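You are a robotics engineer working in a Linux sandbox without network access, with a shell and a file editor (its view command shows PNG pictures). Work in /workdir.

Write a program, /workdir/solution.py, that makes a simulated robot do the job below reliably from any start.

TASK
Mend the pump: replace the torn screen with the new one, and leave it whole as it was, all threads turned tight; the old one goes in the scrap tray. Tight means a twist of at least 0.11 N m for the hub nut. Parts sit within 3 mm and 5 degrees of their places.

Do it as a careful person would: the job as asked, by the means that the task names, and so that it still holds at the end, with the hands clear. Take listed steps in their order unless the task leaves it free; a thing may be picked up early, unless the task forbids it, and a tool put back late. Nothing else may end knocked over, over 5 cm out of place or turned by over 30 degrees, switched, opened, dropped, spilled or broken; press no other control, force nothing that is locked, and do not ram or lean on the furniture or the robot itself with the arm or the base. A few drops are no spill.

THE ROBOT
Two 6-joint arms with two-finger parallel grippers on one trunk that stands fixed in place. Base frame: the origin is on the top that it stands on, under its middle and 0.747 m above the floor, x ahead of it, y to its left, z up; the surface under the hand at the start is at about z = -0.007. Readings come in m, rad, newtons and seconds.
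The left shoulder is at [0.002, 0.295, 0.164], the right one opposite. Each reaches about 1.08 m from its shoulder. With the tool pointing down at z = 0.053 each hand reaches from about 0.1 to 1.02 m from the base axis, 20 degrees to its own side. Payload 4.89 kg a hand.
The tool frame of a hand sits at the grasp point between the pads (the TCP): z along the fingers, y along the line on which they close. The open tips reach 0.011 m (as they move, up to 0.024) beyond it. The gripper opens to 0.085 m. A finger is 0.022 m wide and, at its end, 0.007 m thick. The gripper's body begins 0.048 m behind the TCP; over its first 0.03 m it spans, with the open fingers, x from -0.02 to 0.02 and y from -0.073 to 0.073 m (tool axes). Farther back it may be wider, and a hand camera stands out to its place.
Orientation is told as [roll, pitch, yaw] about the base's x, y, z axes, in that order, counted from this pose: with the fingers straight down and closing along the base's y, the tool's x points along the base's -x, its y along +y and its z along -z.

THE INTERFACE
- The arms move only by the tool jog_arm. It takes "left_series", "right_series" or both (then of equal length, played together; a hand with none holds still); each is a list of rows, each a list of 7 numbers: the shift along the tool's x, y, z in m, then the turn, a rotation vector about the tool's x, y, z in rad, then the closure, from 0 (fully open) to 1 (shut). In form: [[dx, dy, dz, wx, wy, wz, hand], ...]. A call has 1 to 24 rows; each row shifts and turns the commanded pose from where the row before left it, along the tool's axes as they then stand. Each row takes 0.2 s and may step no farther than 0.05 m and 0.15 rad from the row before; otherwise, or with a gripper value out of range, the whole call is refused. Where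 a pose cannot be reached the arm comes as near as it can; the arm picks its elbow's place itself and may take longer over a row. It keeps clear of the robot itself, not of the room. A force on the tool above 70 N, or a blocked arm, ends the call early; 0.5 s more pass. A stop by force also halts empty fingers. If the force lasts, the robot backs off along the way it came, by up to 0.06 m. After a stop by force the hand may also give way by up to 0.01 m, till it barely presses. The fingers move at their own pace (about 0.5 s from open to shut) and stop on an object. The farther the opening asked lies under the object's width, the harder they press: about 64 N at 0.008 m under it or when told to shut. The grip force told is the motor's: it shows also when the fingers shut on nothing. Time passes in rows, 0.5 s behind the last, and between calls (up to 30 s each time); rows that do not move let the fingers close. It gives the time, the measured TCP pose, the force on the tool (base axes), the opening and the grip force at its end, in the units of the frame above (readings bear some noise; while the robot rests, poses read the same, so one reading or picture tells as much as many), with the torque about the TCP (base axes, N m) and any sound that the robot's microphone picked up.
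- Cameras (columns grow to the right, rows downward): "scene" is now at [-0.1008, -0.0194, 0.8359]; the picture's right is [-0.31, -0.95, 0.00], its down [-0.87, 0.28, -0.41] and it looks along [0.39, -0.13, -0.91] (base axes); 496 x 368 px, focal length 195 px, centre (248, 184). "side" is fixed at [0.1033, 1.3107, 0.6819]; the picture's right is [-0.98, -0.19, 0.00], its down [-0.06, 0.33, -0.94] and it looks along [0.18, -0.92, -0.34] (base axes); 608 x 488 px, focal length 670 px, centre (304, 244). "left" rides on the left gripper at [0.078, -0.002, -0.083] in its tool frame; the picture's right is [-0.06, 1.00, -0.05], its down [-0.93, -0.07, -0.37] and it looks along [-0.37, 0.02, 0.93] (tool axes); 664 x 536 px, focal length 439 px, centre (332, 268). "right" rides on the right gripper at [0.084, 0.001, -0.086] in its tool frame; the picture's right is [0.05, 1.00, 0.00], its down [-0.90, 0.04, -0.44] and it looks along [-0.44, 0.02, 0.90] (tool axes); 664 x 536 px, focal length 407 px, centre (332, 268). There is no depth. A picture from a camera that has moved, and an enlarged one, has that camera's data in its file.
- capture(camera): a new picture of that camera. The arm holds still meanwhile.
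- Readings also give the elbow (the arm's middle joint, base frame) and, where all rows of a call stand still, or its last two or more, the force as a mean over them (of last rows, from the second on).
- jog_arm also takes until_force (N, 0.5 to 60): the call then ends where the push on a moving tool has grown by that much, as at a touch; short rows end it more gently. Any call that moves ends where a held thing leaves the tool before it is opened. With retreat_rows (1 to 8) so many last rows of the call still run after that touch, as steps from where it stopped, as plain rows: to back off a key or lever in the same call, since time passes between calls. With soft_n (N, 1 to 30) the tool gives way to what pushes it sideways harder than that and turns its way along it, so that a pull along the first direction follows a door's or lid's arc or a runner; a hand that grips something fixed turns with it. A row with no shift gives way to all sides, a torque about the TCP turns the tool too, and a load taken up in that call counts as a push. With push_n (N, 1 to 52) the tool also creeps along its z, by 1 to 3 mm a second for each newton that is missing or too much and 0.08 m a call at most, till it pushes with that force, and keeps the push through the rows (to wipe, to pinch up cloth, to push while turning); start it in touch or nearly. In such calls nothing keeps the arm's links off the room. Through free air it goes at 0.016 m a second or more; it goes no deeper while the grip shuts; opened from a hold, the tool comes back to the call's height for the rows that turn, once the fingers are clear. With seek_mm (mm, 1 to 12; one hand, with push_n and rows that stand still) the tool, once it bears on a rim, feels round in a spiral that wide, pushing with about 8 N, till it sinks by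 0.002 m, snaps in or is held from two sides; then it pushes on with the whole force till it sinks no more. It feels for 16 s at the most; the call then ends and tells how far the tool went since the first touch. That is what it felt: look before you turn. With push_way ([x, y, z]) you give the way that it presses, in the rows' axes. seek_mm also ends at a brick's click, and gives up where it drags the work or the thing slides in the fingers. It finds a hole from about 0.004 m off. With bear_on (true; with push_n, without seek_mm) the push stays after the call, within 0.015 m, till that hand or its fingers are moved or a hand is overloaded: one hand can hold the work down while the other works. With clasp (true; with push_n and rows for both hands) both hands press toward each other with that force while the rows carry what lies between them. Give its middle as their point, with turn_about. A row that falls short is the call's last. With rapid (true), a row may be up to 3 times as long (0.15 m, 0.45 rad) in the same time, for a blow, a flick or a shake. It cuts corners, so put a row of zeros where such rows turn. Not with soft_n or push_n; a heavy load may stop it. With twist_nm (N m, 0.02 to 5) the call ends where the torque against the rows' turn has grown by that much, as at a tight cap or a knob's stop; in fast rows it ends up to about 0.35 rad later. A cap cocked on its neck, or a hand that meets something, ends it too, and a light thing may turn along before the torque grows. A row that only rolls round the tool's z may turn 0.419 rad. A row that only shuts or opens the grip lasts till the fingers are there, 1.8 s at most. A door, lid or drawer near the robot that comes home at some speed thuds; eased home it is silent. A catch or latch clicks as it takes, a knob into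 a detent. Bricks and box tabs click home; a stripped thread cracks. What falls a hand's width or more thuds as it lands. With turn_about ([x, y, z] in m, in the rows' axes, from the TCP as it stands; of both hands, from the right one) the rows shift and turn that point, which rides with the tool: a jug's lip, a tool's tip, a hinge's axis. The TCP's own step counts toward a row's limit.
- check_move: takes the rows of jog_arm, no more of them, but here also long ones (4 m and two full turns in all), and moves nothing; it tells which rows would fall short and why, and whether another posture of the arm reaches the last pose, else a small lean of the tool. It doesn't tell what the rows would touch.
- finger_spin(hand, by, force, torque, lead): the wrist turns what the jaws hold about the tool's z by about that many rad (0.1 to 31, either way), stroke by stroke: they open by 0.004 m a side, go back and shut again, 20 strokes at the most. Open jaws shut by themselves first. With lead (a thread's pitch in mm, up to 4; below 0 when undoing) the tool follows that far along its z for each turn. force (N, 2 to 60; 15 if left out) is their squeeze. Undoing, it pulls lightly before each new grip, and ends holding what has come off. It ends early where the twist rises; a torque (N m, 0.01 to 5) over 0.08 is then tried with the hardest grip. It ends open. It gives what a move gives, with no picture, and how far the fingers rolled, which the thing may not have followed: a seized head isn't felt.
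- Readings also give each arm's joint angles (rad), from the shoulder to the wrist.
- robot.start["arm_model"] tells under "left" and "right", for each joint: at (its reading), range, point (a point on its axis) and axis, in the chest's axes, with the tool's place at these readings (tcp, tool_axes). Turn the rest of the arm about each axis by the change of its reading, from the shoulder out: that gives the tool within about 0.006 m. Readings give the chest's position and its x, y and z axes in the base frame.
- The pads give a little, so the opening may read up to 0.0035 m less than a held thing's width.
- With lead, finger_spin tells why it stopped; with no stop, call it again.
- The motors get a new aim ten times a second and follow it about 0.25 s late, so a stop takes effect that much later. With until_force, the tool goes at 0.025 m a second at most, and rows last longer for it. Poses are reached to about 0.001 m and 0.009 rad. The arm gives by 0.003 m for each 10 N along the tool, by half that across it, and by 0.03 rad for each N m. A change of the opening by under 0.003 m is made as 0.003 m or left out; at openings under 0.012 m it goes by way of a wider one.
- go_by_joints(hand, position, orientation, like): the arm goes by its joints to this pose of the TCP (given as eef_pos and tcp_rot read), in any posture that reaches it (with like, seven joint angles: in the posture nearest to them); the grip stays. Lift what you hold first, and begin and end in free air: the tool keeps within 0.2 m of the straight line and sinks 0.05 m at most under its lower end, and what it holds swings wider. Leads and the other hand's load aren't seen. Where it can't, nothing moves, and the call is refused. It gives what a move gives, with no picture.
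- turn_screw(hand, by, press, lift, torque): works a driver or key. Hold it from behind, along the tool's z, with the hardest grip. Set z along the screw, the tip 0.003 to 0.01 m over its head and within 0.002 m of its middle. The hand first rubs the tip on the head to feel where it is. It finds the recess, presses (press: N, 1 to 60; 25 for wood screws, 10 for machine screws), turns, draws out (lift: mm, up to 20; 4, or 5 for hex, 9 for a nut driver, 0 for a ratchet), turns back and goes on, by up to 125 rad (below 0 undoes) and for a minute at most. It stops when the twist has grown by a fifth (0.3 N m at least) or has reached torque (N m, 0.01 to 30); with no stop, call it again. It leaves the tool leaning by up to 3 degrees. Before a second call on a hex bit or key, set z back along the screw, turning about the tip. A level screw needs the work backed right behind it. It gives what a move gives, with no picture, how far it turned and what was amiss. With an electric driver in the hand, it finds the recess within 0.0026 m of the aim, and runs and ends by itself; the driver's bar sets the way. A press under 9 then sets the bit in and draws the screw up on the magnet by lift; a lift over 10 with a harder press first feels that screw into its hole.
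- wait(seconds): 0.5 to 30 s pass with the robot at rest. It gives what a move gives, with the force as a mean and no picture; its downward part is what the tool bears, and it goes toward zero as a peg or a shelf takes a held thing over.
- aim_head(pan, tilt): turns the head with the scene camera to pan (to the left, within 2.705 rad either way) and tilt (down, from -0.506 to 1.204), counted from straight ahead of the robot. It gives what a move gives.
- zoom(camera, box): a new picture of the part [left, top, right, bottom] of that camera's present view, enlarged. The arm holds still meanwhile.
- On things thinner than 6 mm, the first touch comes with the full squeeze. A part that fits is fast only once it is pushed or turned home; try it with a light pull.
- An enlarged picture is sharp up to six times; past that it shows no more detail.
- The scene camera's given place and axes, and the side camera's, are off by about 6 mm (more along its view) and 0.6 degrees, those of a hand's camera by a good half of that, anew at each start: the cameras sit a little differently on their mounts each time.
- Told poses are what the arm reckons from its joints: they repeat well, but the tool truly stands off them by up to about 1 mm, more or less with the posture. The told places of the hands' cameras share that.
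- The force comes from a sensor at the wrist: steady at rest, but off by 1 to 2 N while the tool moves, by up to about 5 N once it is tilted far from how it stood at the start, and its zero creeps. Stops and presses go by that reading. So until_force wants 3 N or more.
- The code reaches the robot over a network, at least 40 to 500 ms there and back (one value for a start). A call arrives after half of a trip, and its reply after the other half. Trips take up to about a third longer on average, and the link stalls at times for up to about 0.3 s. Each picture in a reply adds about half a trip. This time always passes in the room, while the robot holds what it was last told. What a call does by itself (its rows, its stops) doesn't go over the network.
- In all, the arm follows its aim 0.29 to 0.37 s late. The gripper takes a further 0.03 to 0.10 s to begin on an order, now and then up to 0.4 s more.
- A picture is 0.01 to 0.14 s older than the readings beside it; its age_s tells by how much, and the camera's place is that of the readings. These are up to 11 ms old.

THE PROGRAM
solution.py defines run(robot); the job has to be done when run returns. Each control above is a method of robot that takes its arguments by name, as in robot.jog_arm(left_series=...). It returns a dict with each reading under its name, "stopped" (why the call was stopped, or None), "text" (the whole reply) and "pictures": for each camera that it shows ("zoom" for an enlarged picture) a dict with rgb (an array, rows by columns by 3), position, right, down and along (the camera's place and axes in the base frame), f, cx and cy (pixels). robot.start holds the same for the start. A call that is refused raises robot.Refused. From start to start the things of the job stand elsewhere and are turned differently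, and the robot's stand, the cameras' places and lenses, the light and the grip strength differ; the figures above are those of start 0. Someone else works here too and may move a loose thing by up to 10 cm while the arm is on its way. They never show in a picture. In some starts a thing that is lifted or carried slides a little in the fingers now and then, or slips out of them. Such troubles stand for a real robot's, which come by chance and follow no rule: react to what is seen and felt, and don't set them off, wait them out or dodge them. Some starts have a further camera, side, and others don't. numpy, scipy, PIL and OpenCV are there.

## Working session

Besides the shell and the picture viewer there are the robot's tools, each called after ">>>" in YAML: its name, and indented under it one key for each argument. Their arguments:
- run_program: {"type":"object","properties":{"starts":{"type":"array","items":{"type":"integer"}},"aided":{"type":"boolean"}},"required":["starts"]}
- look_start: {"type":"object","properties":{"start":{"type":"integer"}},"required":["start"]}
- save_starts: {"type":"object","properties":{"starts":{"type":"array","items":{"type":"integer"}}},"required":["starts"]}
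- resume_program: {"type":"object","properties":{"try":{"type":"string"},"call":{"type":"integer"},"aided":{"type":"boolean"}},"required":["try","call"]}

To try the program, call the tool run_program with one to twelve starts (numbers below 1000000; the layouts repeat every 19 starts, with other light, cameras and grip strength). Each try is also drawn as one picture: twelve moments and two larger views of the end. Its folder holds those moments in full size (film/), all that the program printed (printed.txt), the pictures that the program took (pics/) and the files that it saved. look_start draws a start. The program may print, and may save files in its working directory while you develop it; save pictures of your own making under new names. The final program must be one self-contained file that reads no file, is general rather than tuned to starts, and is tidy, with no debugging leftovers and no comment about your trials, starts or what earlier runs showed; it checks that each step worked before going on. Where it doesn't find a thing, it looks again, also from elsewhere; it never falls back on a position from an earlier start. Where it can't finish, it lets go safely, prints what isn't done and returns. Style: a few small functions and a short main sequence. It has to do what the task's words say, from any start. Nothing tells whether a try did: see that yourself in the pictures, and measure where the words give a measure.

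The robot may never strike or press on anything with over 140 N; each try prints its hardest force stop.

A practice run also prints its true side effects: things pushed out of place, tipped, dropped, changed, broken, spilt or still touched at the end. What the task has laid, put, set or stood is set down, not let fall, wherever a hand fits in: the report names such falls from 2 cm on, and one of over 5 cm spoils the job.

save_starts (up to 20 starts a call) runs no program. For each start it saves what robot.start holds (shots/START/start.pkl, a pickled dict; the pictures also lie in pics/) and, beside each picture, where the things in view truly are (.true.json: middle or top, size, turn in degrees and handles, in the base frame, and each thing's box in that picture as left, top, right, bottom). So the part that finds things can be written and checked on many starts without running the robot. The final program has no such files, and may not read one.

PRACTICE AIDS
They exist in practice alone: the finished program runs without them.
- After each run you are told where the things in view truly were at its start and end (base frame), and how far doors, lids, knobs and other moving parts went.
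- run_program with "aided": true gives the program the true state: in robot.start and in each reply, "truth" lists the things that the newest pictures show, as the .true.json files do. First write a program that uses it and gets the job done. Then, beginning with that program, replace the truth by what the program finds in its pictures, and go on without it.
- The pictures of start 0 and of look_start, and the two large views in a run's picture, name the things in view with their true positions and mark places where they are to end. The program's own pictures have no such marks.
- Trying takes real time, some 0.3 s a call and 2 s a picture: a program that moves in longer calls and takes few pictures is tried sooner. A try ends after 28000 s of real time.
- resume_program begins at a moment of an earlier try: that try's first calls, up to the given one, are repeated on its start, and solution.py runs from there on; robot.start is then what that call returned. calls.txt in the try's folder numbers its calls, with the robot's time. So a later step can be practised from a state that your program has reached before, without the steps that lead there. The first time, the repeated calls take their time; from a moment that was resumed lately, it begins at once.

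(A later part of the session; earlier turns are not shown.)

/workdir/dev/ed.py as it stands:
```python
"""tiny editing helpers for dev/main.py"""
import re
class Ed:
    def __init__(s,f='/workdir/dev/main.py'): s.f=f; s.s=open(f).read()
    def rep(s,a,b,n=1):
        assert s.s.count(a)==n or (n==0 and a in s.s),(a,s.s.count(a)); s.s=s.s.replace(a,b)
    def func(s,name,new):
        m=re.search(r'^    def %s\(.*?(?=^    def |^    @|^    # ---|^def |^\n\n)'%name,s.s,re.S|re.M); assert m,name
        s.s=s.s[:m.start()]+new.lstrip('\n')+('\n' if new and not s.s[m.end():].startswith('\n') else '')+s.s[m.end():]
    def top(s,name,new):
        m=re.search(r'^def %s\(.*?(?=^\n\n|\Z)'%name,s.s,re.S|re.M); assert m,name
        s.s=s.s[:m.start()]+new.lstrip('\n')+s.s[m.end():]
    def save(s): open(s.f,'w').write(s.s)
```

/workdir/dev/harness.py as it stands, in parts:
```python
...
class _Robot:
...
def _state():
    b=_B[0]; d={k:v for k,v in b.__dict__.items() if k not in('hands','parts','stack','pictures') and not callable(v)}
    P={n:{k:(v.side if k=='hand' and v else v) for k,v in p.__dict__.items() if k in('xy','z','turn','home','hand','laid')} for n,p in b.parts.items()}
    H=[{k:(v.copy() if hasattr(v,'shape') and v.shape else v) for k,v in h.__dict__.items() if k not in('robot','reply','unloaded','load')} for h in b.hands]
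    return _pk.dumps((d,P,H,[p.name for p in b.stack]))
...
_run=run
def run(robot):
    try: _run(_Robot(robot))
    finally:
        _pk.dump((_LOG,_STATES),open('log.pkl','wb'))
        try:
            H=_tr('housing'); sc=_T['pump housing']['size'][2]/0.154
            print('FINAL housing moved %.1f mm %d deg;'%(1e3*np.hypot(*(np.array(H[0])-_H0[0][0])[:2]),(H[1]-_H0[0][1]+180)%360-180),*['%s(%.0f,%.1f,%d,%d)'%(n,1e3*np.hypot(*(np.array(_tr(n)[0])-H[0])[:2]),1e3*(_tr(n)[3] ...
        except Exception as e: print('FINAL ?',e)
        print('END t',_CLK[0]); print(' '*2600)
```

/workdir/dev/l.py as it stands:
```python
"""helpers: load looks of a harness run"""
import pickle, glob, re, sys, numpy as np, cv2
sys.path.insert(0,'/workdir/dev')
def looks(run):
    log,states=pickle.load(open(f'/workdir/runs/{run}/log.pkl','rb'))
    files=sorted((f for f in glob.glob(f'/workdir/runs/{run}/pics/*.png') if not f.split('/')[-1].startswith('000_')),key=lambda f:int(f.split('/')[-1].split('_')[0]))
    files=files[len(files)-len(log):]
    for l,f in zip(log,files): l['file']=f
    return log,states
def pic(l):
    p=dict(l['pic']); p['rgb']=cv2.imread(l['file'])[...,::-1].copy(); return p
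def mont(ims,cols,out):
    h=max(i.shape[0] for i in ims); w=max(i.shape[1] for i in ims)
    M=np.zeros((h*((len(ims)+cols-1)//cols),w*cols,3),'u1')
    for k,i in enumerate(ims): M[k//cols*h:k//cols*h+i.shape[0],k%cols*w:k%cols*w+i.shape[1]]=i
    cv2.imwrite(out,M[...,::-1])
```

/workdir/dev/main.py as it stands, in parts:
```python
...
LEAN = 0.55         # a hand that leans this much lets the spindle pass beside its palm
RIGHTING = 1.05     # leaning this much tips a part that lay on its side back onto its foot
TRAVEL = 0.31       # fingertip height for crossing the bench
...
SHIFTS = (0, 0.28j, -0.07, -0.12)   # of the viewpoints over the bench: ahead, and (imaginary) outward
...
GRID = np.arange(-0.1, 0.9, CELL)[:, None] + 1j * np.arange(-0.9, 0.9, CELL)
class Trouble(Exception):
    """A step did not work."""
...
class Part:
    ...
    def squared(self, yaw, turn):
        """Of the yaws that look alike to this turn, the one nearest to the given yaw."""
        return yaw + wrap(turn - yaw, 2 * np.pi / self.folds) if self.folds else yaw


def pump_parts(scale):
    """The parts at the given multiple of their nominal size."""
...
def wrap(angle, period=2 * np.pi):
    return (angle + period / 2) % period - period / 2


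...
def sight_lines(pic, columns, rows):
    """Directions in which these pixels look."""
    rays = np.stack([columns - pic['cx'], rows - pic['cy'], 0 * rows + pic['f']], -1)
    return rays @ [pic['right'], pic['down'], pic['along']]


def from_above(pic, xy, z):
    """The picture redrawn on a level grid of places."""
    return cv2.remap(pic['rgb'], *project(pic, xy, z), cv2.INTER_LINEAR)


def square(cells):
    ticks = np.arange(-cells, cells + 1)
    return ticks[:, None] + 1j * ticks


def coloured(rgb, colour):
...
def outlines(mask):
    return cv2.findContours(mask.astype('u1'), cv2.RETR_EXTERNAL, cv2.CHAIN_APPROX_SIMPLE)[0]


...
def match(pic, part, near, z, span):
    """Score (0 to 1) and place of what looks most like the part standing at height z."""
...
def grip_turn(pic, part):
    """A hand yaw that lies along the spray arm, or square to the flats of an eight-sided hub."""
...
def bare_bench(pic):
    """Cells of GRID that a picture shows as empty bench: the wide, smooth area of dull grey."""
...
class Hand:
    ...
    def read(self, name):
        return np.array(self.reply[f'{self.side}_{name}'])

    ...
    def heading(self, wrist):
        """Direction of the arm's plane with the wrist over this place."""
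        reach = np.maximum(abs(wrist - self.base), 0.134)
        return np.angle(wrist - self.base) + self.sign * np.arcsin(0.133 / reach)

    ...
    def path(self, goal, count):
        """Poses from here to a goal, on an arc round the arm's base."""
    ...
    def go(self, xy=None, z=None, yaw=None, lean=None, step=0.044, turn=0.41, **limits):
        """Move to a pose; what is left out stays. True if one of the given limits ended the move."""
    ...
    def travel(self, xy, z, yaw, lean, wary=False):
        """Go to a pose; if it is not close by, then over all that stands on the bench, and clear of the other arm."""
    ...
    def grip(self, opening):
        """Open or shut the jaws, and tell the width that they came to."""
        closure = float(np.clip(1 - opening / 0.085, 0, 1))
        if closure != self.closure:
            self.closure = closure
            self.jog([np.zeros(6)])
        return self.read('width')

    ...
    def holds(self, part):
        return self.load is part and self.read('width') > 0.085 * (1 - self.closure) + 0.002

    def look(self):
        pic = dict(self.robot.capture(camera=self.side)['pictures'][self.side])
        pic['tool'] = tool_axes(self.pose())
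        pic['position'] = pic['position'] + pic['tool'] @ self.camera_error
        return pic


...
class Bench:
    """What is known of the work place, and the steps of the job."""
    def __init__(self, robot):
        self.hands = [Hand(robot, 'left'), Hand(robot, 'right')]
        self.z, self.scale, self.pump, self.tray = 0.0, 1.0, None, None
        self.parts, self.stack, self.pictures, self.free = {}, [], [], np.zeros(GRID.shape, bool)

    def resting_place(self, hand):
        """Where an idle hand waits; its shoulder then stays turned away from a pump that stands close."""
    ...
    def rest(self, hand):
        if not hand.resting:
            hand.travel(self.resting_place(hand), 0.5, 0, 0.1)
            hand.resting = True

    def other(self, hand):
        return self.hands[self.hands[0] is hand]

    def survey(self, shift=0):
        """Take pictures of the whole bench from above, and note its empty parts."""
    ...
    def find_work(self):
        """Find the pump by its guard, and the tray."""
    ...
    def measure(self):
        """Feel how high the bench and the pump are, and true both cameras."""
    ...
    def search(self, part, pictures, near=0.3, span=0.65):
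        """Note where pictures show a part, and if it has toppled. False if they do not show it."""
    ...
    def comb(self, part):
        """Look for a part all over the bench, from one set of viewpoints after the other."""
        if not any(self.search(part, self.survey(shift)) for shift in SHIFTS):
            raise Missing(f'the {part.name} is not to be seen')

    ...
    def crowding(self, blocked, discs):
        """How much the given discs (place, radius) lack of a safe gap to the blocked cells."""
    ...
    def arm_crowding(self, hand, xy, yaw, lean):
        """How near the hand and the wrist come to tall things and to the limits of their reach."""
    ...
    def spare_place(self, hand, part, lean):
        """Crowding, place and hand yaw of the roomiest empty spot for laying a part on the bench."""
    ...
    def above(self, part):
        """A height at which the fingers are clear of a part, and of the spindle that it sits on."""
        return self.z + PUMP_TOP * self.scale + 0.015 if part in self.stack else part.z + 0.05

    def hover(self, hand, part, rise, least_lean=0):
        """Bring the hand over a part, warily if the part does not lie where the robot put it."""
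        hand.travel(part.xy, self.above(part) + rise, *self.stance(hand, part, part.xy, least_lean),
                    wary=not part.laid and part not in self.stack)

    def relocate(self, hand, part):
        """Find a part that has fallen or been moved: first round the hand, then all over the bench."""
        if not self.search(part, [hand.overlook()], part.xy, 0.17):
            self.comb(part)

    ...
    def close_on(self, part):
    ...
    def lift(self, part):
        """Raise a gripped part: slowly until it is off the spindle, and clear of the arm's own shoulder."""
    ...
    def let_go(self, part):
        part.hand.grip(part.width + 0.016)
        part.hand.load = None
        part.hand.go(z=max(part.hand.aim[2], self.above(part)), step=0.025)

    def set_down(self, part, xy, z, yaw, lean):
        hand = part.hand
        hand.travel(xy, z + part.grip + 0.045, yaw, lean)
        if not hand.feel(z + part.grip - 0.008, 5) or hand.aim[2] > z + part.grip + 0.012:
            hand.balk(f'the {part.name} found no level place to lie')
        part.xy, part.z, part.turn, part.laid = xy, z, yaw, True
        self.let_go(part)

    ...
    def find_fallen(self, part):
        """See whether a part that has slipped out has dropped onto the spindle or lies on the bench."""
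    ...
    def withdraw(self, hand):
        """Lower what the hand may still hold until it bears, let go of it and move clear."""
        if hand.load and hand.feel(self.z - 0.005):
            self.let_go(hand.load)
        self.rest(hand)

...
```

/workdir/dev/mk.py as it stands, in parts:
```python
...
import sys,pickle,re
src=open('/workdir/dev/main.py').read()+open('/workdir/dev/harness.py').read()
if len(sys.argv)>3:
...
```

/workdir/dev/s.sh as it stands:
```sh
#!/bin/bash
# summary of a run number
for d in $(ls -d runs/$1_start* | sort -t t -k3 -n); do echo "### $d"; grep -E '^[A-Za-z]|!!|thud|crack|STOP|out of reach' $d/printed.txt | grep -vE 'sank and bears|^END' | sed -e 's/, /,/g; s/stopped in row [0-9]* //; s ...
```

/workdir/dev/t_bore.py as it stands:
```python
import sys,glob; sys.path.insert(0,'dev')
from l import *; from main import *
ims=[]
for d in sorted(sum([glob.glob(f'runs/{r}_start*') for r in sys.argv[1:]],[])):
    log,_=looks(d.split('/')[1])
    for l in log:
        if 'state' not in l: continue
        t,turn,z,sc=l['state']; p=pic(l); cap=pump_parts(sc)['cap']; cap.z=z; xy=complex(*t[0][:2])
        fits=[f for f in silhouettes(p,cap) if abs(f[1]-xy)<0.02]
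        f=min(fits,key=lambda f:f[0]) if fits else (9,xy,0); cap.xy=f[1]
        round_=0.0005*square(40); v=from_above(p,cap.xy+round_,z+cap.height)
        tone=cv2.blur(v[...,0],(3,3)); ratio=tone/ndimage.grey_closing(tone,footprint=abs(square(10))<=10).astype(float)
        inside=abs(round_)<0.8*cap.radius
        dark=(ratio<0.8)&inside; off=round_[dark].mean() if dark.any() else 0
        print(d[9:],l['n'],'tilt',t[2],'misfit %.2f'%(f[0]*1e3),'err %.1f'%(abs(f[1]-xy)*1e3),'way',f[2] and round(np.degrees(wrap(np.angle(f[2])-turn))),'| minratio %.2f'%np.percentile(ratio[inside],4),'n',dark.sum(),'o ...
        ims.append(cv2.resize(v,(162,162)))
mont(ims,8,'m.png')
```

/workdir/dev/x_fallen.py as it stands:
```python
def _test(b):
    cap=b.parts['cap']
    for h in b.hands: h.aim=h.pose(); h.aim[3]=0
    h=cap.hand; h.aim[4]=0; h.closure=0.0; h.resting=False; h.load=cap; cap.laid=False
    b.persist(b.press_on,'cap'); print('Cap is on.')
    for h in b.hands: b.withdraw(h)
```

View /workdir/m.png

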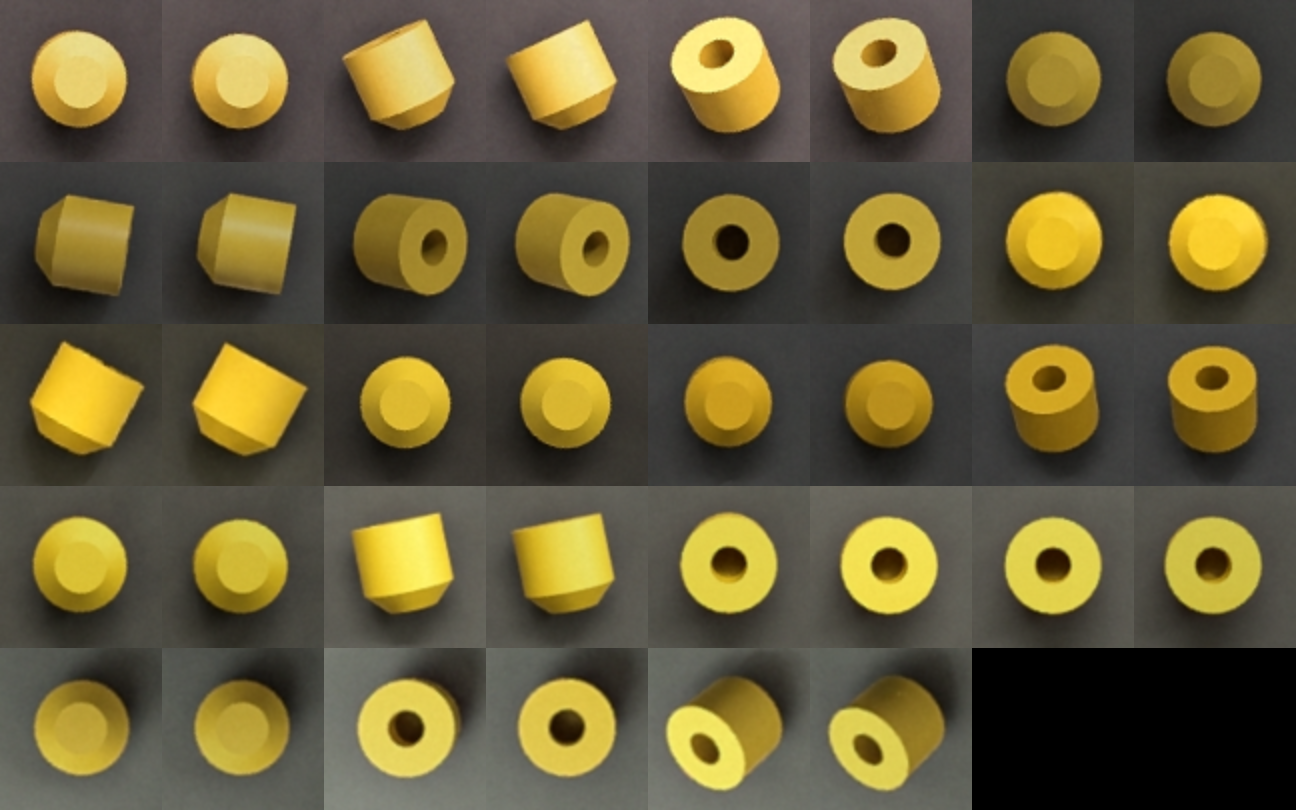

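```bash
cd /workdir && python3 - <<'E'
import sys; sys.path.insert(0,'dev')
from ed import Ed
e=Ed()
e.rep("from dataclasses import dataclass, replace\n","from dataclasses import dataclass\n")
e.rep("    toppled: complex = 0  # the way that its top points if it lies on its side\n","    toppled: complex = 0  # the way that its top points if it is not on its foot\n")
e.rep("        self.least_score =","        self.small = self.reach < 0.03\n        self.least_score =")
e.rep("            if part.reach < 0.03:\n","            if part.small:\n")
e.top('match_bore','''
def bore_offset(pic, cap):
    """How far from its middle the cap's dark bore shows from straight above; None if it is hidden."""
    round_ = 0.0005 * square(40)
    tone = cv2.blur(from_above(pic, cap.xy + round_, cap.z + cap.height)[..., 0], (3, 3))
    dark = tone < 0.75 * ndimage.grey_closing(tone, footprint=abs(square(10)) <= 10)
    bore = round_[dark & (abs(round_) < 0.8 * cap.radius)]
    return bore.mean() if bore.size > 40 else None
''')
e.top('silhouettes','''
def silhouettes(pic, part):
    """For each patch of a small part's colour: misfit, place, and the way of its top if it has toppled."""
    ways = np.exp(2j * np.pi * np.arange(48) / 48)
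    radii, heights = part.circles.T[..., None]
    tilts = np.radians([0, 90, 135] if part.name == 'cap' else [0, 90])[:, None, None]
    profiles = (heights - heights.max() / 2 + 1j * radii * ways.imag).ravel() * np.exp(1j * tilts)
    plans = (profiles.imag + 1j * (radii * ways.real).ravel()) * ways[:, None]
    levels = profiles.real - profiles.real.min(-1, keepdims=True) - part.radius
    chroma = np.ptp(cv2.blur(pic['rgb'], (3, 3)), axis=-1)
    for outline in outlines(coloured(pic['rgb'], part.colour) & (chroma > 0.3 * ndimage.maximum_filter(chroma, 7))):
        if cv2.contourArea(outline) > 60:
            rays = sight_lines(pic, *outline[:, 0].T)
            slant = (rays[:, 0] + 1j * rays[:, 1]) / -rays[:, 2]
            seen = complex(*pic['position'][:2]) + slant * (pic['position'][2] - part.z - part.radius)
            shapes = np.vstack(plans + slant.mean() * levels)
            gaps = (seen[:, None] / ways).real.max(0) - (shapes[..., None] / ways).real.max(1)
            places = 2 * (gaps * ways).mean(1)
            gaps -= (places[:, None] / ways).real
            misfits = gaps.std(1) + 0.3 * abs(gaps.mean(1))
            best = misfits.argmin()
            yield misfits[best], places[best], (np.sin(tilts) * ways).flat[best]
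''')
e.rep('''        cost = (self.crowding(taken, body) / 3 + self.crowding(taken, jaws)
                + self.arm_crowding(hand, xy, yaw, lean) + 0.3 * abs(xy - self.pump))
''','''        cost = (self.crowding(taken, body) / 3 + self.crowding(taken, jaws) + 0.3 * abs(xy - self.pump)
                + sum(self.arm_crowding(hand, xy, yaw, each) for each in {lean, part.lean}))
''')
e.func('tip_over','''
    def tip_over(self, part):
        """Raise a toppled part's top by changing the hand's lean; without room for that, just move the part."""
        hand = part.hand
        ahead = hand.heading(part.xy)
        yaws = ahead + np.clip(wrap(np.angle(part.toppled * np.array([-1, 1, -1])) - ahead), -2.9, 2.9)
        taking, laying = RIGHTING * np.array([[0, 1, 1], [1, 0, 1]])
        choice = (self.arm_crowding(hand, part.xy, yaws, taking) + [0, 20, 40]).argmin()
        hand.travel(part.xy, self.above(part), yaws[choice], taking[choice], wary=True)
        self.close_on(part)
        self.lift(part)
        self.lay_aside(part, laying[choice])
''')
e.func('stand_up','''
    def stand_up(self, part):
        """Look straight down on a small part, and tip it over until it is seen to stand on its foot."""
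        hand = part.hand
        for _ in range(8):
            self.hover(hand, part, 0.03, LEAN)
            hand.grip(0.085)
            pic = hand.look()
            if not self.search(part, [pic], part.xy, 0.03):
                self.relocate(hand, part)
            elif part.name == 'cap' and (bore := bore_offset(pic, part)) is not None:
                part.toppled = -bore if abs(bore) > 0.0035 else -np.exp(1j * hand.aim[5])
            if part.toppled:
                self.tip_over(part)
            elif abs(part.xy - complex(*hand.aim[:2])) < 0.015:
                return
        raise Trouble(f'the {part.name} does not come to stand on its foot')
''')
e.func('sight','''
    def sight(self, hand, part):
        """Bring the open hand over a part and measure where it is and how it is turned."""
        self.rest(self.other(hand))
        if part in self.stack:
            part.xy = self.pump
        for _ in range(6):
            if part.toppled:
                raise Trouble(f'the {part.name} has toppled')
            expected = part.xy
            self.hover(hand, part, part.radius)
            hand.grip(part.width + 0.03)
            pic = hand.look()
            score, found = match(pic, part, expected, part.z, 0.025)
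            if score > part.least_score:
                part.xy = found
            else:
                self.relocate(hand, part)
            if part in self.stack:
                self.pump = part.xy
            if score > part.least_score and abs(found - expected) < 0.006:
                part.turn = part.squared(part.turn, part.folds and grip_turn(pic, part))
                return
        raise Trouble(f'the {part.name} cannot be made out')
''')
e.func('lay_aside','''
    def lay_aside(self, part, lean=None):
        """Set a held part on an empty spot of the bench, by default leaning as the hand does now."""
        lean = part.hand.aim[4] if lean is None else lean
        _, xy, yaw = self.spare_place(part.hand, part, lean)
        self.set_down(part, xy, self.z, yaw, lean)
''')
e.func('recover','''
    def recover(self, part):
        """After a failed step: put the part down if it is still held, else find where it fell, and right it."""
        hand = part.hand
        if hand.holds(part) and part not in self.stack:
            hand.go(z=TRAVEL, step=0.01)
            self.lay_aside(part)
        elif hand.load is part:
            self.let_go(part)
            if part not in self.stack:
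                self.find_fallen(part)
        if part.small and part not in self.stack:
            self.stand_up(part)
''')
e.func('persist','''
    def persist(self, step, name):
        """Do a step with a part, trying again if it fails."""
        part = self.parts[name]
        for attempt in range(7):
            try:
                if attempt:
                    self.recover(part)
                return step(part)
            except Trouble as trouble:
                print(f'{name}: {trouble}')
        self.recover(part)
        raise Trouble(f'every try with the {name} failed')
''')
e.save()
E
awk 'length>120{print FILENAME": "FNR": "length}' dev/main.py; python3 dev/t_bore.py 049 | cut -d'|' -f1 | sort -k4,4n | awk '{print $4,$6,$8,$10}' | tr '\n' ';'; echo; cat dev/t_sil.py | head -40
```

```text
0 0.29 0.4 (-0+0j);0 0.29 0.2 0j;0 0.20 0.3 -0j;0 0.28 0.6 (-0+0j);0 0.27 1.0 0j;0 0.31 0.9 0j;0 0.25 0.7 0j;0 0.24 1.0 0j;0 0.22 1.7 0j;0 0.27 1.4 -0j;0 0.27 0.2 0j;0 0.31 0.5 0j;0 0.27 1.0 (-0+0j);0 0.33 1.1 (-0+0j);90 0.50 0.3 -3;90 0.49 0.8 -3;90 0.50 0.5 1;90 0.52 0.9 1;90 0.44 1.0 -4;90 0.43 0.8 -4;90 0.49 0.9 9;90 0.49 0.5 9;134 0.55 0.6 4;134 0.52 0.5 4;134 0.53 0.4 1;134 0.55 0.7 1;134 0.50 1.6 9;134 0.47 1.9 9;134 0.58 2.4 177;134 0.60 2.0 177;180 0.35 0.7 (-0+0j);180 0.32 0.4 (-0+0j);180 0.37 1.3 0j;180 0.42 1.5 -0j;180 0.35 0.2 0j;180 0.43 0.9 0j;180 0.41 0.7 0j;180 0.38 0.9 0j;
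import sys,glob,pickle,os; sys.path.insert(0,'/workdir/dev')
from l import *
import main as M
NAMES={'cap':'spindle cap','nut':'hub nut','ring':'bearing ring'}
if not os.path.exists('/workdir/dev/silcases.pkl'):
    cases=[]
    for run in ['029_start43','030_start43','032_start43']+[d.split('/')[-1] for d in glob.glob('/workdir/runs/027_*')+glob.glob('/workdir/runs/022_*')]:
        try: log,_=looks(run)
        except Exception as e: print(run,e); continue
        for l in log:
            T=l['truth']
            if 'pump housing' not in T: continue
            sc=T['pump housing']['size'][2]/0.154; z=T['pump housing']['foot_top_z'][0]
            for n,N in NAMES.items():
                t=T.get(N)
                if not t or t['centre'][2]>z+0.02: continue
                if not any(m[0]==n for m in l.get('m',[])) and not l['pose'][2]>0.3: continue
                c,r=M.project(l['pic'],np.array(complex(*t['centre'][:2])),t['centre'][2])
                if 30<c<630 and 30<r<380: cases.append((run,l['n'],n,sc,z,t,dict(pic=l['pic'],file=l['file']),l['pose'][2]))
    pickle.dump(cases,open('/workdir/dev/silcases.pkl','wb'))
cases=pickle.load(open('/workdir/dev/silcases.pkl','rb'))
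def sil(pic, part, patches):
    ways = np.exp(2j * np.pi * np.arange(48) / 48)
    radii, heights = part.circles.T[..., None]
    along = (heights - heights.max() / 2 + 1j * radii * ways.real).ravel() * ways[:, None]
    for outline in cv2.findContours(patches.astype('u1'), cv2.RETR_EXTERNAL, cv2.CHAIN_APPROX_SIMPLE)[0]:
        if cv2.contourArea(outline) > 60:
            rays = M.sight_lines(pic, *outline[:, 0].T)
            slant = (rays[:, 0] + 1j * rays[:, 1]) / -rays[:, 2]
            seen = complex(*pic['position'][:2]) + slant * (pic['position'][2] - part.z - part.radius)
            shapes = np.vstack([(radii * ways + slant.mean() * (heights - part.radius)).ravel(),
                                along + slant.mean() * (radii * ways.imag).ravel()])
            gaps = (seen[:, None] / ways).real.max(0) - (shapes[..., None] / ways).real.max(1)
            places = 2 * (gaps * ways).mean(1)
            gaps -= (places[:, None] / ways).real
            misfits = gaps.std(1) + 0.3 * abs(gaps.mean(1))
            best = misfits.argmin()
            yield misfits[0]*1e3, misfits[1:].min()*1e3, places[best], np.degrees(np.angle(ways[misfits[1:].argmin()]))
def m0(rgb,c): return M.coloured(rgb,c)
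def mk(k):
```

```bash
cd /workdir && cat > dev/t_false.py <<'E'
import sys,glob; sys.path.insert(0,'dev')
from l import *; from main import *
from multiprocessing import Pool
NM={'cap':'spindle cap','nut':'hub nut','ring':'bearing ring'}
def f(d):
    out=[]
    try: log,_=looks(d.split('/')[1])
    except Exception: return out
    L=[l for l in log if l['pose'][2]>0.34]
    S=[l for l in L if l['pose'][2]>0.45]
    if not S: return out
    P=[pic(l) for l in L]; own={id(l):bare_bench(p) for l,p in zip(L,P) if l['pose'][2]>0.45}
    free=np.any(list(own.values()),0)
    for l,p in zip(L,P):
        T=l['truth']; H=log[-1]['truth']['pump housing']; sc=H['size'][2]/0.154
        for n in NM:
            part=pump_parts(sc)[n]; part.z=H['foot_top_z'][0]
            for m,xy,w in silhouettes(p,part):
                if m>0.0012 or abs(xy-complex(*H['centre'][:2]))<0.08: continue
                if any(N in T and abs(complex(*T[N]['centre'][:2])-xy)<0.015 for N in NM.values()): continue
                g=abs(GRID[free]-xy).min(); o=abs(GRID[own[id(l)]]-xy).min() if id(l) in own and own[id(l)].any() else 9
                out.append((g,d[5:],l['n'],n,round(m*1e3,2),np.round(xy,3),round(o,3)))
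    return out
if __name__=='__main__':
    R=sorted(sum(Pool(6).map(f,sorted(glob.glob('runs/04[04678]_start*')+glob.glob('runs/034_start*'))),[]),key=lambda r:r[0])
    print(len(R))
    for r in R[:25]: print('%.3f'%r[0],*r[1:])
E
time python3 dev/t_false.py
```

```text
101
0.004 046_start82 8 cap 1.12 (0.569+0.546j) 0.169
0.004 034_start52 13 ring 0.96 (0.507+0.018j) 0.035
0.004 040_start56 15 ring 0.95 (0.217+0.158j) 0.043
0.004 034_start48 18 cap 1.12 (0.223-0.478j) 0.004
0.005 034_start45 15 cap 0.92 (0.006-0.248j) 0.044
0.005 034_start41 408 ring 0.39 (0.479-0.105j) 9
0.005 048_start82 643 nut 1.2 (0.253+0.224j) 0.006
0.005 040_start57 7 ring 0.94 (0.275-0.228j) 0.035
0.006 044_start71 20 ring 0.62 (0.285+0.238j) 0.055
0.006 040_start58 4 ring 1.07 (0.575+0.046j) 0.006
0.010 040_start42 6 ring 1.01 (0.12-0.011j) 0.171
0.011 034_start42 6 ring 0.99 (0.121-0.01j) 0.171
0.011 034_start49 4 cap 1.1 (0.639-0.179j) 0.111
0.011 040_start49 4 cap 1.1 (0.639-0.179j) 0.111
0.012 034_start50 17 cap 1.1 (0.539-0.512j) 0.171
0.014 040_start54 8 cap 1.13 (0.674-0.079j) 0.306
0.015 040_start54 4 cap 1.03 (0.674-0.184j) 0.043
0.015 044_start63 288 ring 0.39 (0.305+0.386j) 9
0.015 044_start71 18 ring 1.07 (0.252+0.225j) 0.062
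0.016 044_start68 17 ring 1.03 (0.394+0.235j) 0.07
0.018 034_start49 17 ring 0.85 (0.397+0.232j) 0.068
0.018 040_start49 17 ring 0.85 (0.397+0.232j) 0.068
0.018 034_start49 19 ring 0.96 (0.435+0.243j) 0.04
0.020 034_start41 19 ring 0.96 (0.132+0.24j) 0.072
0.024 044_start65 19 ring 0.93 (0.485+0.147j) 0.056
real	0m57.486s
user	1m44.104s
sys	0m1.140s
```

```bash
cd /workdir && python3 - <<'E'
import sys; sys.path.insert(0,'dev')
from ed import Ed
e=Ed()
e.rep("from dataclasses import dataclass\n","from dataclasses import dataclass\nfrom itertools import cycle\n")
e.rep("np.zeros(GRID.shape, bool)\n","np.zeros(GRID.shape, bool)\n        self.shifts = cycle(SHIFTS)\n")
e.rep("self.survey(shift)) for shift in SHIFTS):","self.survey(next(self.shifts))) for _ in SHIFTS):")
e.save()
h=open('dev/harness.py').read()
h=h.replace("('hands','parts','stack','pictures')","('hands','parts','stack','pictures','shifts')")
h=h.replace("    try: _run(_Robot(robot))\n","    try: _run(_Robot(robot))\n    except Exception as e:\n        import traceback; print('CRASH',repr(e),[f'{f.name}:{f.lineno}' for f in traceback.extract_tb(e.__traceback__)])\n")
open('dev/harness.py','w').write(h)
E
python3 dev/mk.py 046_start82 543 1 dev/x_fallen.py
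```

```text
(no output)
```

>>> resume_program:
  try: "045_start82"
  call: 523
  aided: true

```text
start 82: the program ran to its end; ended at 1137 s after 115 calls; force stops 0; side effects: none; picture: runs/050_start82/film.png
truly, at the start (base frame, m): pump housing middle [0.154, 0.099, 0.07], turned -89.0 degrees; new screen middle [0.321, 0.325, 0.003], turned -47.0 degrees; filter guard middle [0.153, 0.099, 0.078], turned -89.0 degrees; spray arm middle [0.153, 0.099, 0.11], turned -89.0 degrees; torn screen middle [0.153, 0.099, 0.061], turned -89.0 degrees; leaflet middle [0.56, 0.138, 0.121], turned -77.0 degrees
truly, at the end (base frame, m): pump housing middle [0.154, 0.099, 0.07], turned -89.0 degrees; new screen middle [0.153, 0.099, 0.061], turned -153.0 degrees; filter guard middle [0.153, 0.099, 0.078], turned -89.0 degrees; spray arm middle [0.153, 0.099, 0.11], turned -90.0 degrees; hub nut middle [0.153, 0.099, 0.127], turned 169.0 degrees; spindle cap middle [0.153, 0.099, 0.147], turned -139.0 degrees; torn screen middle [0.254, -0.12, 0.007], turned 13.0 degrees; scrap tray top [0.252, -0.121, -0.001], turned -82.0 degrees
```

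```bash
cd /workdir && sed 's/, /,/g' runs/050_start82/printed.txt | grep -vE '^    feel|lift|let_go|set_down' | cut -c1-200 | head -60
```

```text
== call 543 t 912.8 press_on ('cap',)
     match 548 nut span 0.025 score 0.46 (0.1533,0.0996) err mm (0.3+0.6j) dz 0.1
     turn nut 7.1 err -4.4
     match 557 cap span 0.025 score 0.00 (0.3356,0.1956) err mm (-97.4+52.6j) dz -0.4
     match 561 cap span 0.17 score 0.68 (0.4356,0.1423) err mm (2.6-0.7j) dz -0.4
     sil 561 cap 1.44 (0.6909,-0.0335) lying 149
     sil 561 cap 1.60 (0.6237,0.0345) lying -30
     sil 561 cap 1.89 (0.5298,0.0127) lying -52
     sil 561 cap 0.78 (0.4356,0.1424) lying -37
  search 561 cap left True (0.4356,0.1424) toppled -38 ([0.433,0.143,0.004],-157.0,180,-0.005)
cap: the cap has toppled
     match 565 cap span 0.17 score 0.68 (0.4356,0.1422) err mm (2.6-0.8j) dz -0.4
     sil 565 cap 1.47 (0.6958,-0.0358) lying -22
     sil 565 cap 1.58 (0.6238,0.0345) lying -30
     sil 565 cap 1.90 (0.5300,0.0131) lying -45
     sil 565 cap 0.75 (0.4356,0.1425) lying -37
  search 565 cap left True (0.4356,0.1425) toppled -38 ([0.433,0.143,0.004],-157.0,180,-0.005)
  find_fallen 565 cap left None pose [0.3609,0.2202,0.3498,-0.007,0.002,-0.408] F [0.6,0.0,0.2] Tz -0.01 w 0.0852 0.1 ([0.433,0.143,0.004],-157.0,180,-0.005)
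     match 571 cap span 0.03 score 0.50 (0.4335,0.1427) err mm (0.5-0.3j) dz -0.4
     sil 571 cap 0.35 (0.4334,0.1427) upright
  search 571 cap left True (0.4334,0.1427) toppled 0j ([0.433,0.143,0.004],-157.0,180,-0.005)
  close_on 581 cap left None pose [0.4337,0.143,-0.0035,0.007,0.0,-1.899] F [0.6,0.1,1.2] Tz 0.01 w 0.0204 93.2 ([0.434,0.143,0.005],-157.0,179,-0.005)
  spare_place 583 cap left cost 2.08 (0.3400,0.2800) 0.94
   !! SLID 584 cap [-13.6,-0.8,8.4,-59.0] tcp z 0.3309
   !! SLID 588 cap [10.3,1.7,-3.9,-30.0] tcp z 0.0158
  tip_over 589 cap left None pose [0.3402,0.2801,0.0442,-0.003,1.049,0.939] F [0.7,-0.7,-0.4] Tz -0.2 w 0.036 0.5 ([0.343,0.286,0.005],-31.0,90,-0.009)
     match 595 cap span 0.03 score 0.36 (0.3429,0.2866) err mm (-0.1+0.6j) dz 3.6
     sil 595 cap 0.55 (0.3431,0.2864) lying -120
  search 595 cap left True (0.3431,0.2864) toppled -120 ([0.343,0.286,0.005],-31.0,90,-0.009)
  close_on 605 cap left None pose [0.3426,0.2864,-0.0032,-0.002,-0.001,1.047] F [1.0,0.0,0.6] Tz 0.01 w 0.02 92.4 ([0.343,0.286,0.005],-30.0,90,-0.009)
  spare_place 607 cap left cost 2.08 (0.3400,0.2800) 0.94
   !! SLID 608 cap [-13.2,0.3,7.8,-60.0] tcp z 0.3318
   !! SLID 612 cap [10.5,-4.0,-4.5,-30.0] tcp z 0.0163
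  tip_over 613 cap left None pose [0.3401,0.2799,0.0441,-0.009,1.047,0.934] F [0.5,-1.2,-0.7] Tz -0.22 w 0.036 0.1 ([0.348,0.283,0.004],-80.0,0,-0.005)
     match 619 cap span 0.03 score 0.63 (0.3471,0.2830) err mm (-0.9-0j) dz -0.4
     sil 619 cap 0.34 (0.3476,0.2833) upright
  search 619 cap left True (0.3476,0.2833) toppled 0j ([0.348,0.283,0.004],-80.0,0,-0.005)
  stand_up 619 cap left None pose [0.341,0.2801,0.0746,0.002,0.545,0.981] F [0.7,-0.2,0.0] Tz -0.09 w 0.0848 0.1 ([0.348,0.283,0.004],-80.0,0,-0.005)
     match 625 nut span 0.025 score 0.45 (0.1531,0.0994) err mm (0.1+0.4j) dz 0.1
     turn nut 9.8 err -1.7
     match 634 cap span 0.025 score 0.57 (0.3488,0.2831) err mm (0.8+0.1j) dz -0.4
  close_on 638 cap left None pose [0.3486,0.2832,-0.0033,-0.007,0.0,-0.26] F [0.7,-0.1,1.1] Tz 0.0 w 0.02 92.8 ([0.348,0.283,0.004],-80.0,0,-0.005)
     match 644 cap span 0.02 score 0.35 (0.1531,0.1006) err mm (0.1+0.6j) dz 0.3
     match 644 cap span 0.02 score 0.40 (0.1537,0.0987) err mm (0.7-1.3j) dz -2.7
     match 644 cap span 0.02 score 0.42 (0.1544,0.0959) err mm (1.4-4.1j) dz -5.7
     match 644 cap span 0.02 score 0.43 (0.1550,0.0934) err mm (2-6.6j) dz -8.7
   | 646 heard: snap
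  thread_on 646 cap left None pose [0.1531,0.0978,0.1387,-0.002,-0.004,-1.288] F [1.1,-2.7,-1.1] Tz 0.02 w 0.02 32.5 ([0.153,0.099,0.147],-139.0,0,0.137)
  touch 653  left 0.15624279773896327 pose [0.1534,0.0992,0.1863,-0.005,0.005,-1.288] F [0.8,-0.3,0.0] Tz -0.02 w 0.0 74.0 
  touch 656  left 0.15644279773896325 pose [0.1533,0.0992,0.1865,-0.005,0.005,-1.288] F [0.8,-0.1,-0.1] Tz -0.01 w 0.0 74.0 
Cap is on.
FINAL housing moved 0.0 mm 0 deg; cap(1,-0.2,-50,0) nut(1,-0.0,-102,0) spray arm(1,0.1,-1,0) ring(1,0.1,-2,0) guard(1,-0.0,0,0) new screen(1,0.1,-64,0)
END t 1136.8
                                                                                                                                                                                                        
```

```bash
cd /workdir && cp dev/main.py dev/main_050.py && cat > dev/x_stress.py <<'E'
def _run(robot):
    b=Bench(robot); rng=np.random.default_rng(int(abs(robot.start['left_eef_pos'][1])*1e4)); todo=[]
    lift=b.lift
    def dropping(part):
        h=part.hand
        if not todo or part in b.stack: return lift(part)
        todo.pop(); go=h.go
        def g(*a,**k):
            if k.get('z')==TRAVEL:
                k['z']=rng.uniform(0.12,0.31); go(*a,**k); h.grip(part.width+0.003); print('DROPPED',part.name,'%.2f'%k['z'],_N[0]); raise Trouble('test drop')
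            return go(*a,**k)
        h.go=g
        try: lift(part)
        finally: del h.go
    b.lift=dropping
    b.find_work(); b.measure()
    for s,n in [('pull_off','cap'),('take_off','cap'),('take_off','cap'),('unscrew','nut'),('take_off','nut'),('take_off','spray arm'),('take_off','ring'),('take_off','ring'),('refit','ring'),('refit','spray arm'),('screw_on','nut'),('press_on','cap')]:
        todo[:]=[1]; b.persist(getattr(b,s),n)
    print('Finished.')
    for h in b.hands: b.withdraw(h)
E
python3 dev/mk.py dev/x_stress.py
```

```text
(no output)
```

>>> run_program:
  starts: [57,58,59,60,61,62,65,66,67,69]
  aided: true

```text
start 57: the simulator could not run this start; take another

start 58: the simulator could not run this start; take another

start 59: the simulator could not run this start; take another

start 60: the simulator could not run this start; take another

start 61: the simulator could not run this start; take another

start 62: the simulator could not run this start; take another

start 65: the simulator could not run this start; take another

start 66: the program ran to its end; ended at 826 s after 442 calls; force stops 0; side effects: wash bearing is still touched; picture: runs/051_start66/film.png
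truly, at the start (base frame, m): pump housing middle [0.264, -0.115, 0.084], turned -96.0 degrees; new screen middle [0.274, -0.34, 0.006], turned 175.0 degrees; filter guard middle [0.263, -0.115, 0.093], turned -96.0 degrees; spray arm middle [0.263, -0.115, 0.129], turned -96.0 degrees; hub nut middle [0.263, -0.115, 0.151], turned 63.0 degrees; spindle cap middle [0.263, -0.115, 0.172], turned -96.0 degrees; torn screen middle [0.263, -0.115, 0.073], turned -96.0 degrees; scrap tray top [0.214, 0.14, 0.001], turned -82.0 degrees; leaflet middle [0.552, -0.117, 0.126], turned -66.0 degrees; instant noodle cup middle [0.586, -0.455, 0.047], turned -58.0 degrees
truly, at the end (base frame, m):

start 67: the simulator could not run this start; take another

start 69: the simulator could not run this start; take another
```

```bash
cd /workdir && dev/s.sh 051 170 | grep -vE 'SLID|test drop|thud|MOVED [0-9]+ (spindle|hub nut|bearing|spray)'
```

```text
### runs/051_start57
DROPPED cap 0.17 116
DROPPED cap 0.24 204
DROPPED nut 0.27 339
DROPPED ring 0.27 421
DROPPED ring 0.15 471
DROPPED spray arm 0.28 529
### runs/051_start58
DROPPED cap 0.16 119
DROPPED cap 0.13 157
DROPPED nut 0.30 264
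DROPPED ring 0.21 339
DROPPED ring 0.20 382
DROPPED spray arm 0.12 482
DROPPED nut 0.21 531
   | 566 left hand out of reach, (row 5: the arm would meet the robot's body; short by 0.004 m and 0.0 rad)
nut: the left hand cannot reach its goal
   | 577 left hand out of reach, (row 5: the arm would meet the robot's body; short by 0.003 m and 0.0 rad)
nut: the left hand cannot reach its goal
   | 588 left hand out of reach, (row 5: the arm would meet the robot's body; short by 0.004 m and 0.0 rad)
nut: the left hand cannot reach its goal
### runs/051_start59
DROPPED cap 0.18 119
DROPPED cap 0.15 162
DROPPED nut 0.18 286
DROPPED ring 0.26 365
DROPPED ring 0.27 415
DROPPED spray arm 0.26 470
### runs/051_start60
DROPPED cap 0.21 118
DROPPED cap 0.19 161
DROPPED nut 0.28 322
DROPPED ring 0.18 402
DROPPED ring 0.25 456
DROPPED spray arm 0.27 517
### runs/051_start61
DROPPED cap 0.26 118
DROPPED cap 0.21 161
DROPPED nut 0.31 296
DROPPED ring 0.13 377
DROPPED ring 0.23 426
spray arm: something is in the way of gripping the spray arm
DROPPED spray arm 0.13 513
### runs/051_start62
DROPPED cap 0.27 116
DROPPED cap 0.12 185
DROPPED nut 0.21 299
DROPPED ring 0.14 377
DROPPED ring 0.17 428
DROPPED spray arm 0.28 485
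DROPPED nut 0.18 533
### runs/051_start65
DROPPED cap 0.26 113
DROPPED cap 0.24 154
DROPPED nut 0.28 250
DROPPED ring 0.26 328
DROPPED ring 0.17 376
DROPPED spray arm 0.15 435
DROPPED nut 0.30 490
### runs/051_start66
DROPPED cap 0.24 114
   | STOP 138 (right hand): the held thing left the tool
cap: it slipped out of the fingers
DROPPED cap 0.31 201
DROPPED nut 0.27 362
CRASH TypeError("'NoneType' object is not subscriptable") ['run:1109','_run:1136','g:1082','persist:811','take_off:829','grasp:710','g:1085']
FINAL housing moved 1.0 mm 0 deg; cap(404,-163.8,116,0) nut(508,-144.1,81,180) spray arm(1,-0.0,-1,0) guard(1,-0.3,0,0) new screen(225,-65.5,-89,0)
### runs/051_start67
DROPPED cap 0.28 111
DROPPED cap 0.20 174
DROPPED nut 0.16 303
DROPPED ring 0.23 382
DROPPED ring 0.22 434
DROPPED spray arm 0.30 490
### runs/051_start69
DROPPED cap 0.31 115
DROPPED cap 0.31 155
DROPPED nut 0.28 272
DROPPED ring 0.27 373
DROPPED ring 0.31 421
DROPPED spray arm 0.29 479
DROPPED nut 0.24 528
```

```bash
cd /workdir; df -h . | tail -1; du -sh runs; for d in runs/051_*; do echo "## $d $(stat -c %y $d/printed.txt | cut -c12-19) $(ls $d | tr '\n' ' ')"; grep -v '^ *$' $d/printed.txt | tail -2 | sed 's/, /,/g' | cut -c1-170; done
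```

```text
/dev/vda        252G  5.9G   76G   8% /
4.2G	runs
## runs/051_start57 22:31:32 pics printed.txt solution.py 
     match 572 spray arm span 0.025 score 0.54 (0.2927,-0.1217) err mm (-0.3-0.7j) dz -0.6
     turn spray arm 11.7 err 0.7
## runs/051_start58 22:31:30 pics printed.txt solution.py 
   | 588 left hand out of reach,approached as far as the arm can: row 5 (row 5: the arm would meet the robot's body; short by 0.004 m and 0.0 rad)
nut: the left hand cannot reach its goal
## runs/051_start59 22:31:31 pics printed.txt solution.py 
  search 475 spray arm right True (0.4230,-0.1986) toppled 0 ([0.42,-0.2,0.008],-149.0,0,-0.002)
  find_fallen 475 spray arm right None pose [0.4195,-0.1997,0.3497,-0.002,0.0,0.543] F [0.8,0.2,0.0] Tz -0.02 w 0.0853 0.0 ([0.42,-0.2,0.008],-149.0,0,-0.002)
## runs/051_start60 22:31:32 pics printed.txt solution.py 
    feel 539  right False pose [0.4912,-0.2212,0.0025,0.0,0.0,0.512] F [-0.1,0.3,0.8] Tz 0.03 w 0.0583 0.1 
  close_on 540 spray arm right None pose [0.4912,-0.2212,0.0026,0.0,0.0,0.512] F [0.3,0.3,0.7] Tz 0.02 w 0.0423 95.0 ([0.491,-0.221,0.009],-151.0,0,0.0)
## runs/051_start61 22:31:29 pics printed.txt solution.py 
  search 519 spray arm left True (0.3429,0.7552) toppled 0 ([0.343,0.754,0.001],18.0,180,-0.009)
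  find_fallen 519 spray arm left None pose [0.341,0.7221,0.3494,-0.006,0.005,0.159] F [-1.1,-0.9,-0.8] Tz -0.02 w 0.0852 0.1 ([0.343,0.754,0.001],18.0,180,-0.009)
## runs/051_start62 22:31:21 pics printed.txt solution.py 
     stroke 596 z 0.1337 F [-1.3,3.6,3.6] Tz 0.01 w 0.03 ([0.288,0.061,0.138],117.0,0,0.131)
     stroke 602 z 0.1329 F [-1.5,4.0,3.6] Tz 0.0 w 0.03 ([0.288,0.061,0.137],-152.0,0,0.13)
## runs/051_start65 22:31:19 pics printed.txt solution.py 
     stroke 588 z 0.1438 F [0.7,-0.5,2.5] Tz -0.01 w 0.0336 ([0.423,0.079,0.147],-139.0,0,0.139)
     stroke 595 z 0.1427 F [-0.4,0.2,2.5] Tz -0.01 w 0.0336 ([0.423,0.079,0.146],-50.0,0,0.138)
## runs/051_start66 22:28:45 calls.txt film film.png log.pkl pics printed.txt solution.py 
FINAL housing moved 1.0 mm 0 deg; cap(404,-163.8,116,0) nut(508,-144.1,81,180) spray arm(1,-0.0,-1,0) guard(1,-0.3,0,0) new screen(225,-65.5,-89,0)
END t 825.8
## runs/051_start67 22:31:23 pics printed.txt solution.py 
  find_fallen 496 spray arm left None pose [0.2598,0.6903,0.3496,0.002,0.0,0.936] F [0.2,0.0,-0.1] Tz 0.01 w 0.0852 0.0 ([0.165,0.764,0.006],51.0,180,-0.004)
     match 501 ring span 0.025 score 0.48 (0.3346,0.1852) err mm (-0.4+0.2j) dz 0.1
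## runs/051_start69 22:31:27 pics printed.txt solution.py 
  search 533 nut left True (0.5259,0.4482) toppled (-0+0j) ([0.527,0.447,0.003],-100.0,180,-0.004)
  find_fallen 533 nut left None pose [0.5105,0.4596,0.3501,-0.002,0.0,0.094] F [-0.1,0.3,-1.4] Tz -0.01 w 0.0852 0.1 ([0.527,0.447,0.003],-100.0,180,-0.004)
```

```bash
cd /workdir && for d in runs/051_*; do echo -n "${d#runs/051_}: "; grep find_fallen $d/printed.txt | sed -E 's/^ *find_fallen [0-9]+ (cap|nut|ring|spray arm).*\], [-0-9.]+, ([0-9]+), [-0-9.]+\)$/\1:\2/; s/^ *find_fallen [0-9]+ (\w+).*None$/\1:?/' | tr '\n' ' '; echo " tipovers $(grep -c tip_over $d/printed.txt)"; done; sed -n '/DROPPED nut 0.21/,$p' runs/051_start58/printed.txt | sed 's/, /,/g' | cut -c1-190 | head -24; ls runs/051_start61/pics | tail -4;  ls runs/051_start67/pics | tail -6; grep -B6 -A1 "in the way" runs/051_start61/printed.txt | sed 's/, /,/g' | cut -c1-190
```

```text
start57: cap:180 cap:0 nut:180 ring:0 ring:0 spray arm:0  tipovers 2
start58: cap:0 cap:0 nut:0 ring:180 ring:90 spray arm:0 nut:90  tipovers 2
start59: cap:0 cap:0 nut:0 ring:0 ring:0 spray arm:0  tipovers 0
start60: cap:0 cap:90 nut:0 ring:0 ring:0 spray arm:0  tipovers 1
start61: cap:0 cap:90 nut:0 ring:0 ring:0 spray arm:180  tipovers 1
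start62: cap:90 cap:0 nut:0 ring:0 ring:177 spray arm:0 nut:0  tipovers 1
start65: cap:0 cap:0 nut:0 ring:0 ring:180 spray arm:0 nut:90  tipovers 1
start66: cap:134 cap:90 cap:134 nut:90  tipovers 4
start67: cap:90 cap:90 nut:180 ring:0 ring:0 spray arm:180  tipovers 2
start69: cap:0 cap:0 nut:90 ring:0 ring:0 spray arm:0 nut:180  tipovers 1
DROPPED nut 0.21 531
nut: test drop
  let_go 533 nut left None pose [0.3797,0.37,0.2087,0.002,0.0,-0.15] F [-0.5,-0.5,-0.7] Tz 0.01 w 0.0493 0.0 ([0.232,0.376,0.015],-40.0,90,-0.008)
     match 537 nut span 0.17 score 0.00 (0.2126,0.2023) err mm (-19.4-173.7j) dz 6.8
  search 537 nut left False (0.3804,0.3702) toppled 0j ([0.232,0.376,0.015],-40.0,90,-0.008)
     sil 556 nut 1.15 (0.2267,0.3714) lying 45
     sil 556 nut 1.43 (0.2281,0.3703) lying 52
     sil 556 nut 1.04 (0.2288,0.3710) lying 52
     sil 556 nut 0.90 (0.2305,0.3658) lying -127
  search 556 nut left True (0.2305,0.3658) toppled -128 ([0.232,0.376,0.015],-40.0,90,-0.008)
  find_fallen 556 nut left None pose [0.4409,0.2699,0.5002,-0.002,0.101,0.002] F [0.2,-0.4,-1.6] Tz 0.01 w 0.0853 0.0 ([0.232,0.376,0.015],-40.0,90,-0.008)
     match 562 nut span 0.03 score 0.17 (0.2319,0.3804) err mm (-0.1+4.4j) dz 6.8
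     sil 562 nut 1.05 (0.2303,0.3742) lying -127
  search 562 nut left True (0.2303,0.3742) toppled -128 ([0.232,0.376,0.015],-40.0,90,-0.008)
   | 566 left hand out of reach,approached as far as the arm can: row 5 (row 5: the arm would meet the robot's body; short by 0.004 m and 0.0 rad)
nut: the left hand cannot reach its goal
     match 573 nut span 0.03 score 0.15 (0.2319,0.3802) err mm (-0.1+4.2j) dz 6.8
     sil 573 nut 1.08 (0.2301,0.3742) lying -127
  search 573 nut left True (0.2301,0.3742) toppled -128 ([0.232,0.376,0.015],-40.0,90,-0.008)
   | 577 left hand out of reach,approached as far as the arm can: row 5 (row 5: the arm would meet the robot's body; short by 0.003 m and 0.0 rad)
nut: the left hand cannot reach its goal
     match 584 nut span 0.03 score 0.16 (0.2273,0.3721) err mm (-4.7-3.9j) dz 6.8
     sil 584 nut 1.04 (0.2300,0.3741) lying -127
  search 584 nut left True (0.2300,0.3741) toppled -128 ([0.232,0.376,0.015],-40.0,90,-0.008)
563_left.json
563_left.png
577_left.json
577_left.png
540_left.json
540_left.png
553_left.json
553_left.png
558_left.json
558_left.png
     match 470 ring span 0.025 score 0.45 (0.1910,0.0610) err mm (-1+0j) dz -0.3
     match 476 spray arm span 0.025 score 0.62 (0.2710,0.6612) err mm 0.2j dz 0.1
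     turn spray arm 9.5 err 0.5
   !! MOVED 477 spray arm [0.271,0.661,0.001] -> [0.312,0.697,0.001] 9.0 0
   !! MOVED 478 spray arm [0.312,0.697,0.001] -> [0.341,0.722,0.001] 9.0 0
    feel 480  left True pose [0.2711,0.661,0.0007,0.003,0.002,0.165] F [-0.5,-0.5,0.8] Tz 0.0 w 0.064 0.5 
spray arm: something is in the way of gripping the spray arm
     match 486 ring span 0.025 score 0.47 (0.1913,0.0610) err mm (-0.7+0j) dz -0.3
```

```bash
cd /workdir && ls runs/051_start67/pics/*.png | tail -5; python3 - <<'E'
import sys,glob; sys.path.insert(0,'dev')
from l import *
a=sorted(glob.glob('runs/051_start61/pics/*.png'))[-2:]
b=sorted(glob.glob('runs/051_start67/pics/*.png'))[-3:-1]
mont([cv2.resize(cv2.imread(f)[...,::-1],(560,452)) for f in a+b],2,'m.png')
E
```

```text
runs/051_start67/pics/526_left.png
runs/051_start67/pics/534_left.png
runs/051_start67/pics/540_left.png
runs/051_start67/pics/553_left.png
runs/051_start67/pics/558_left.png
```

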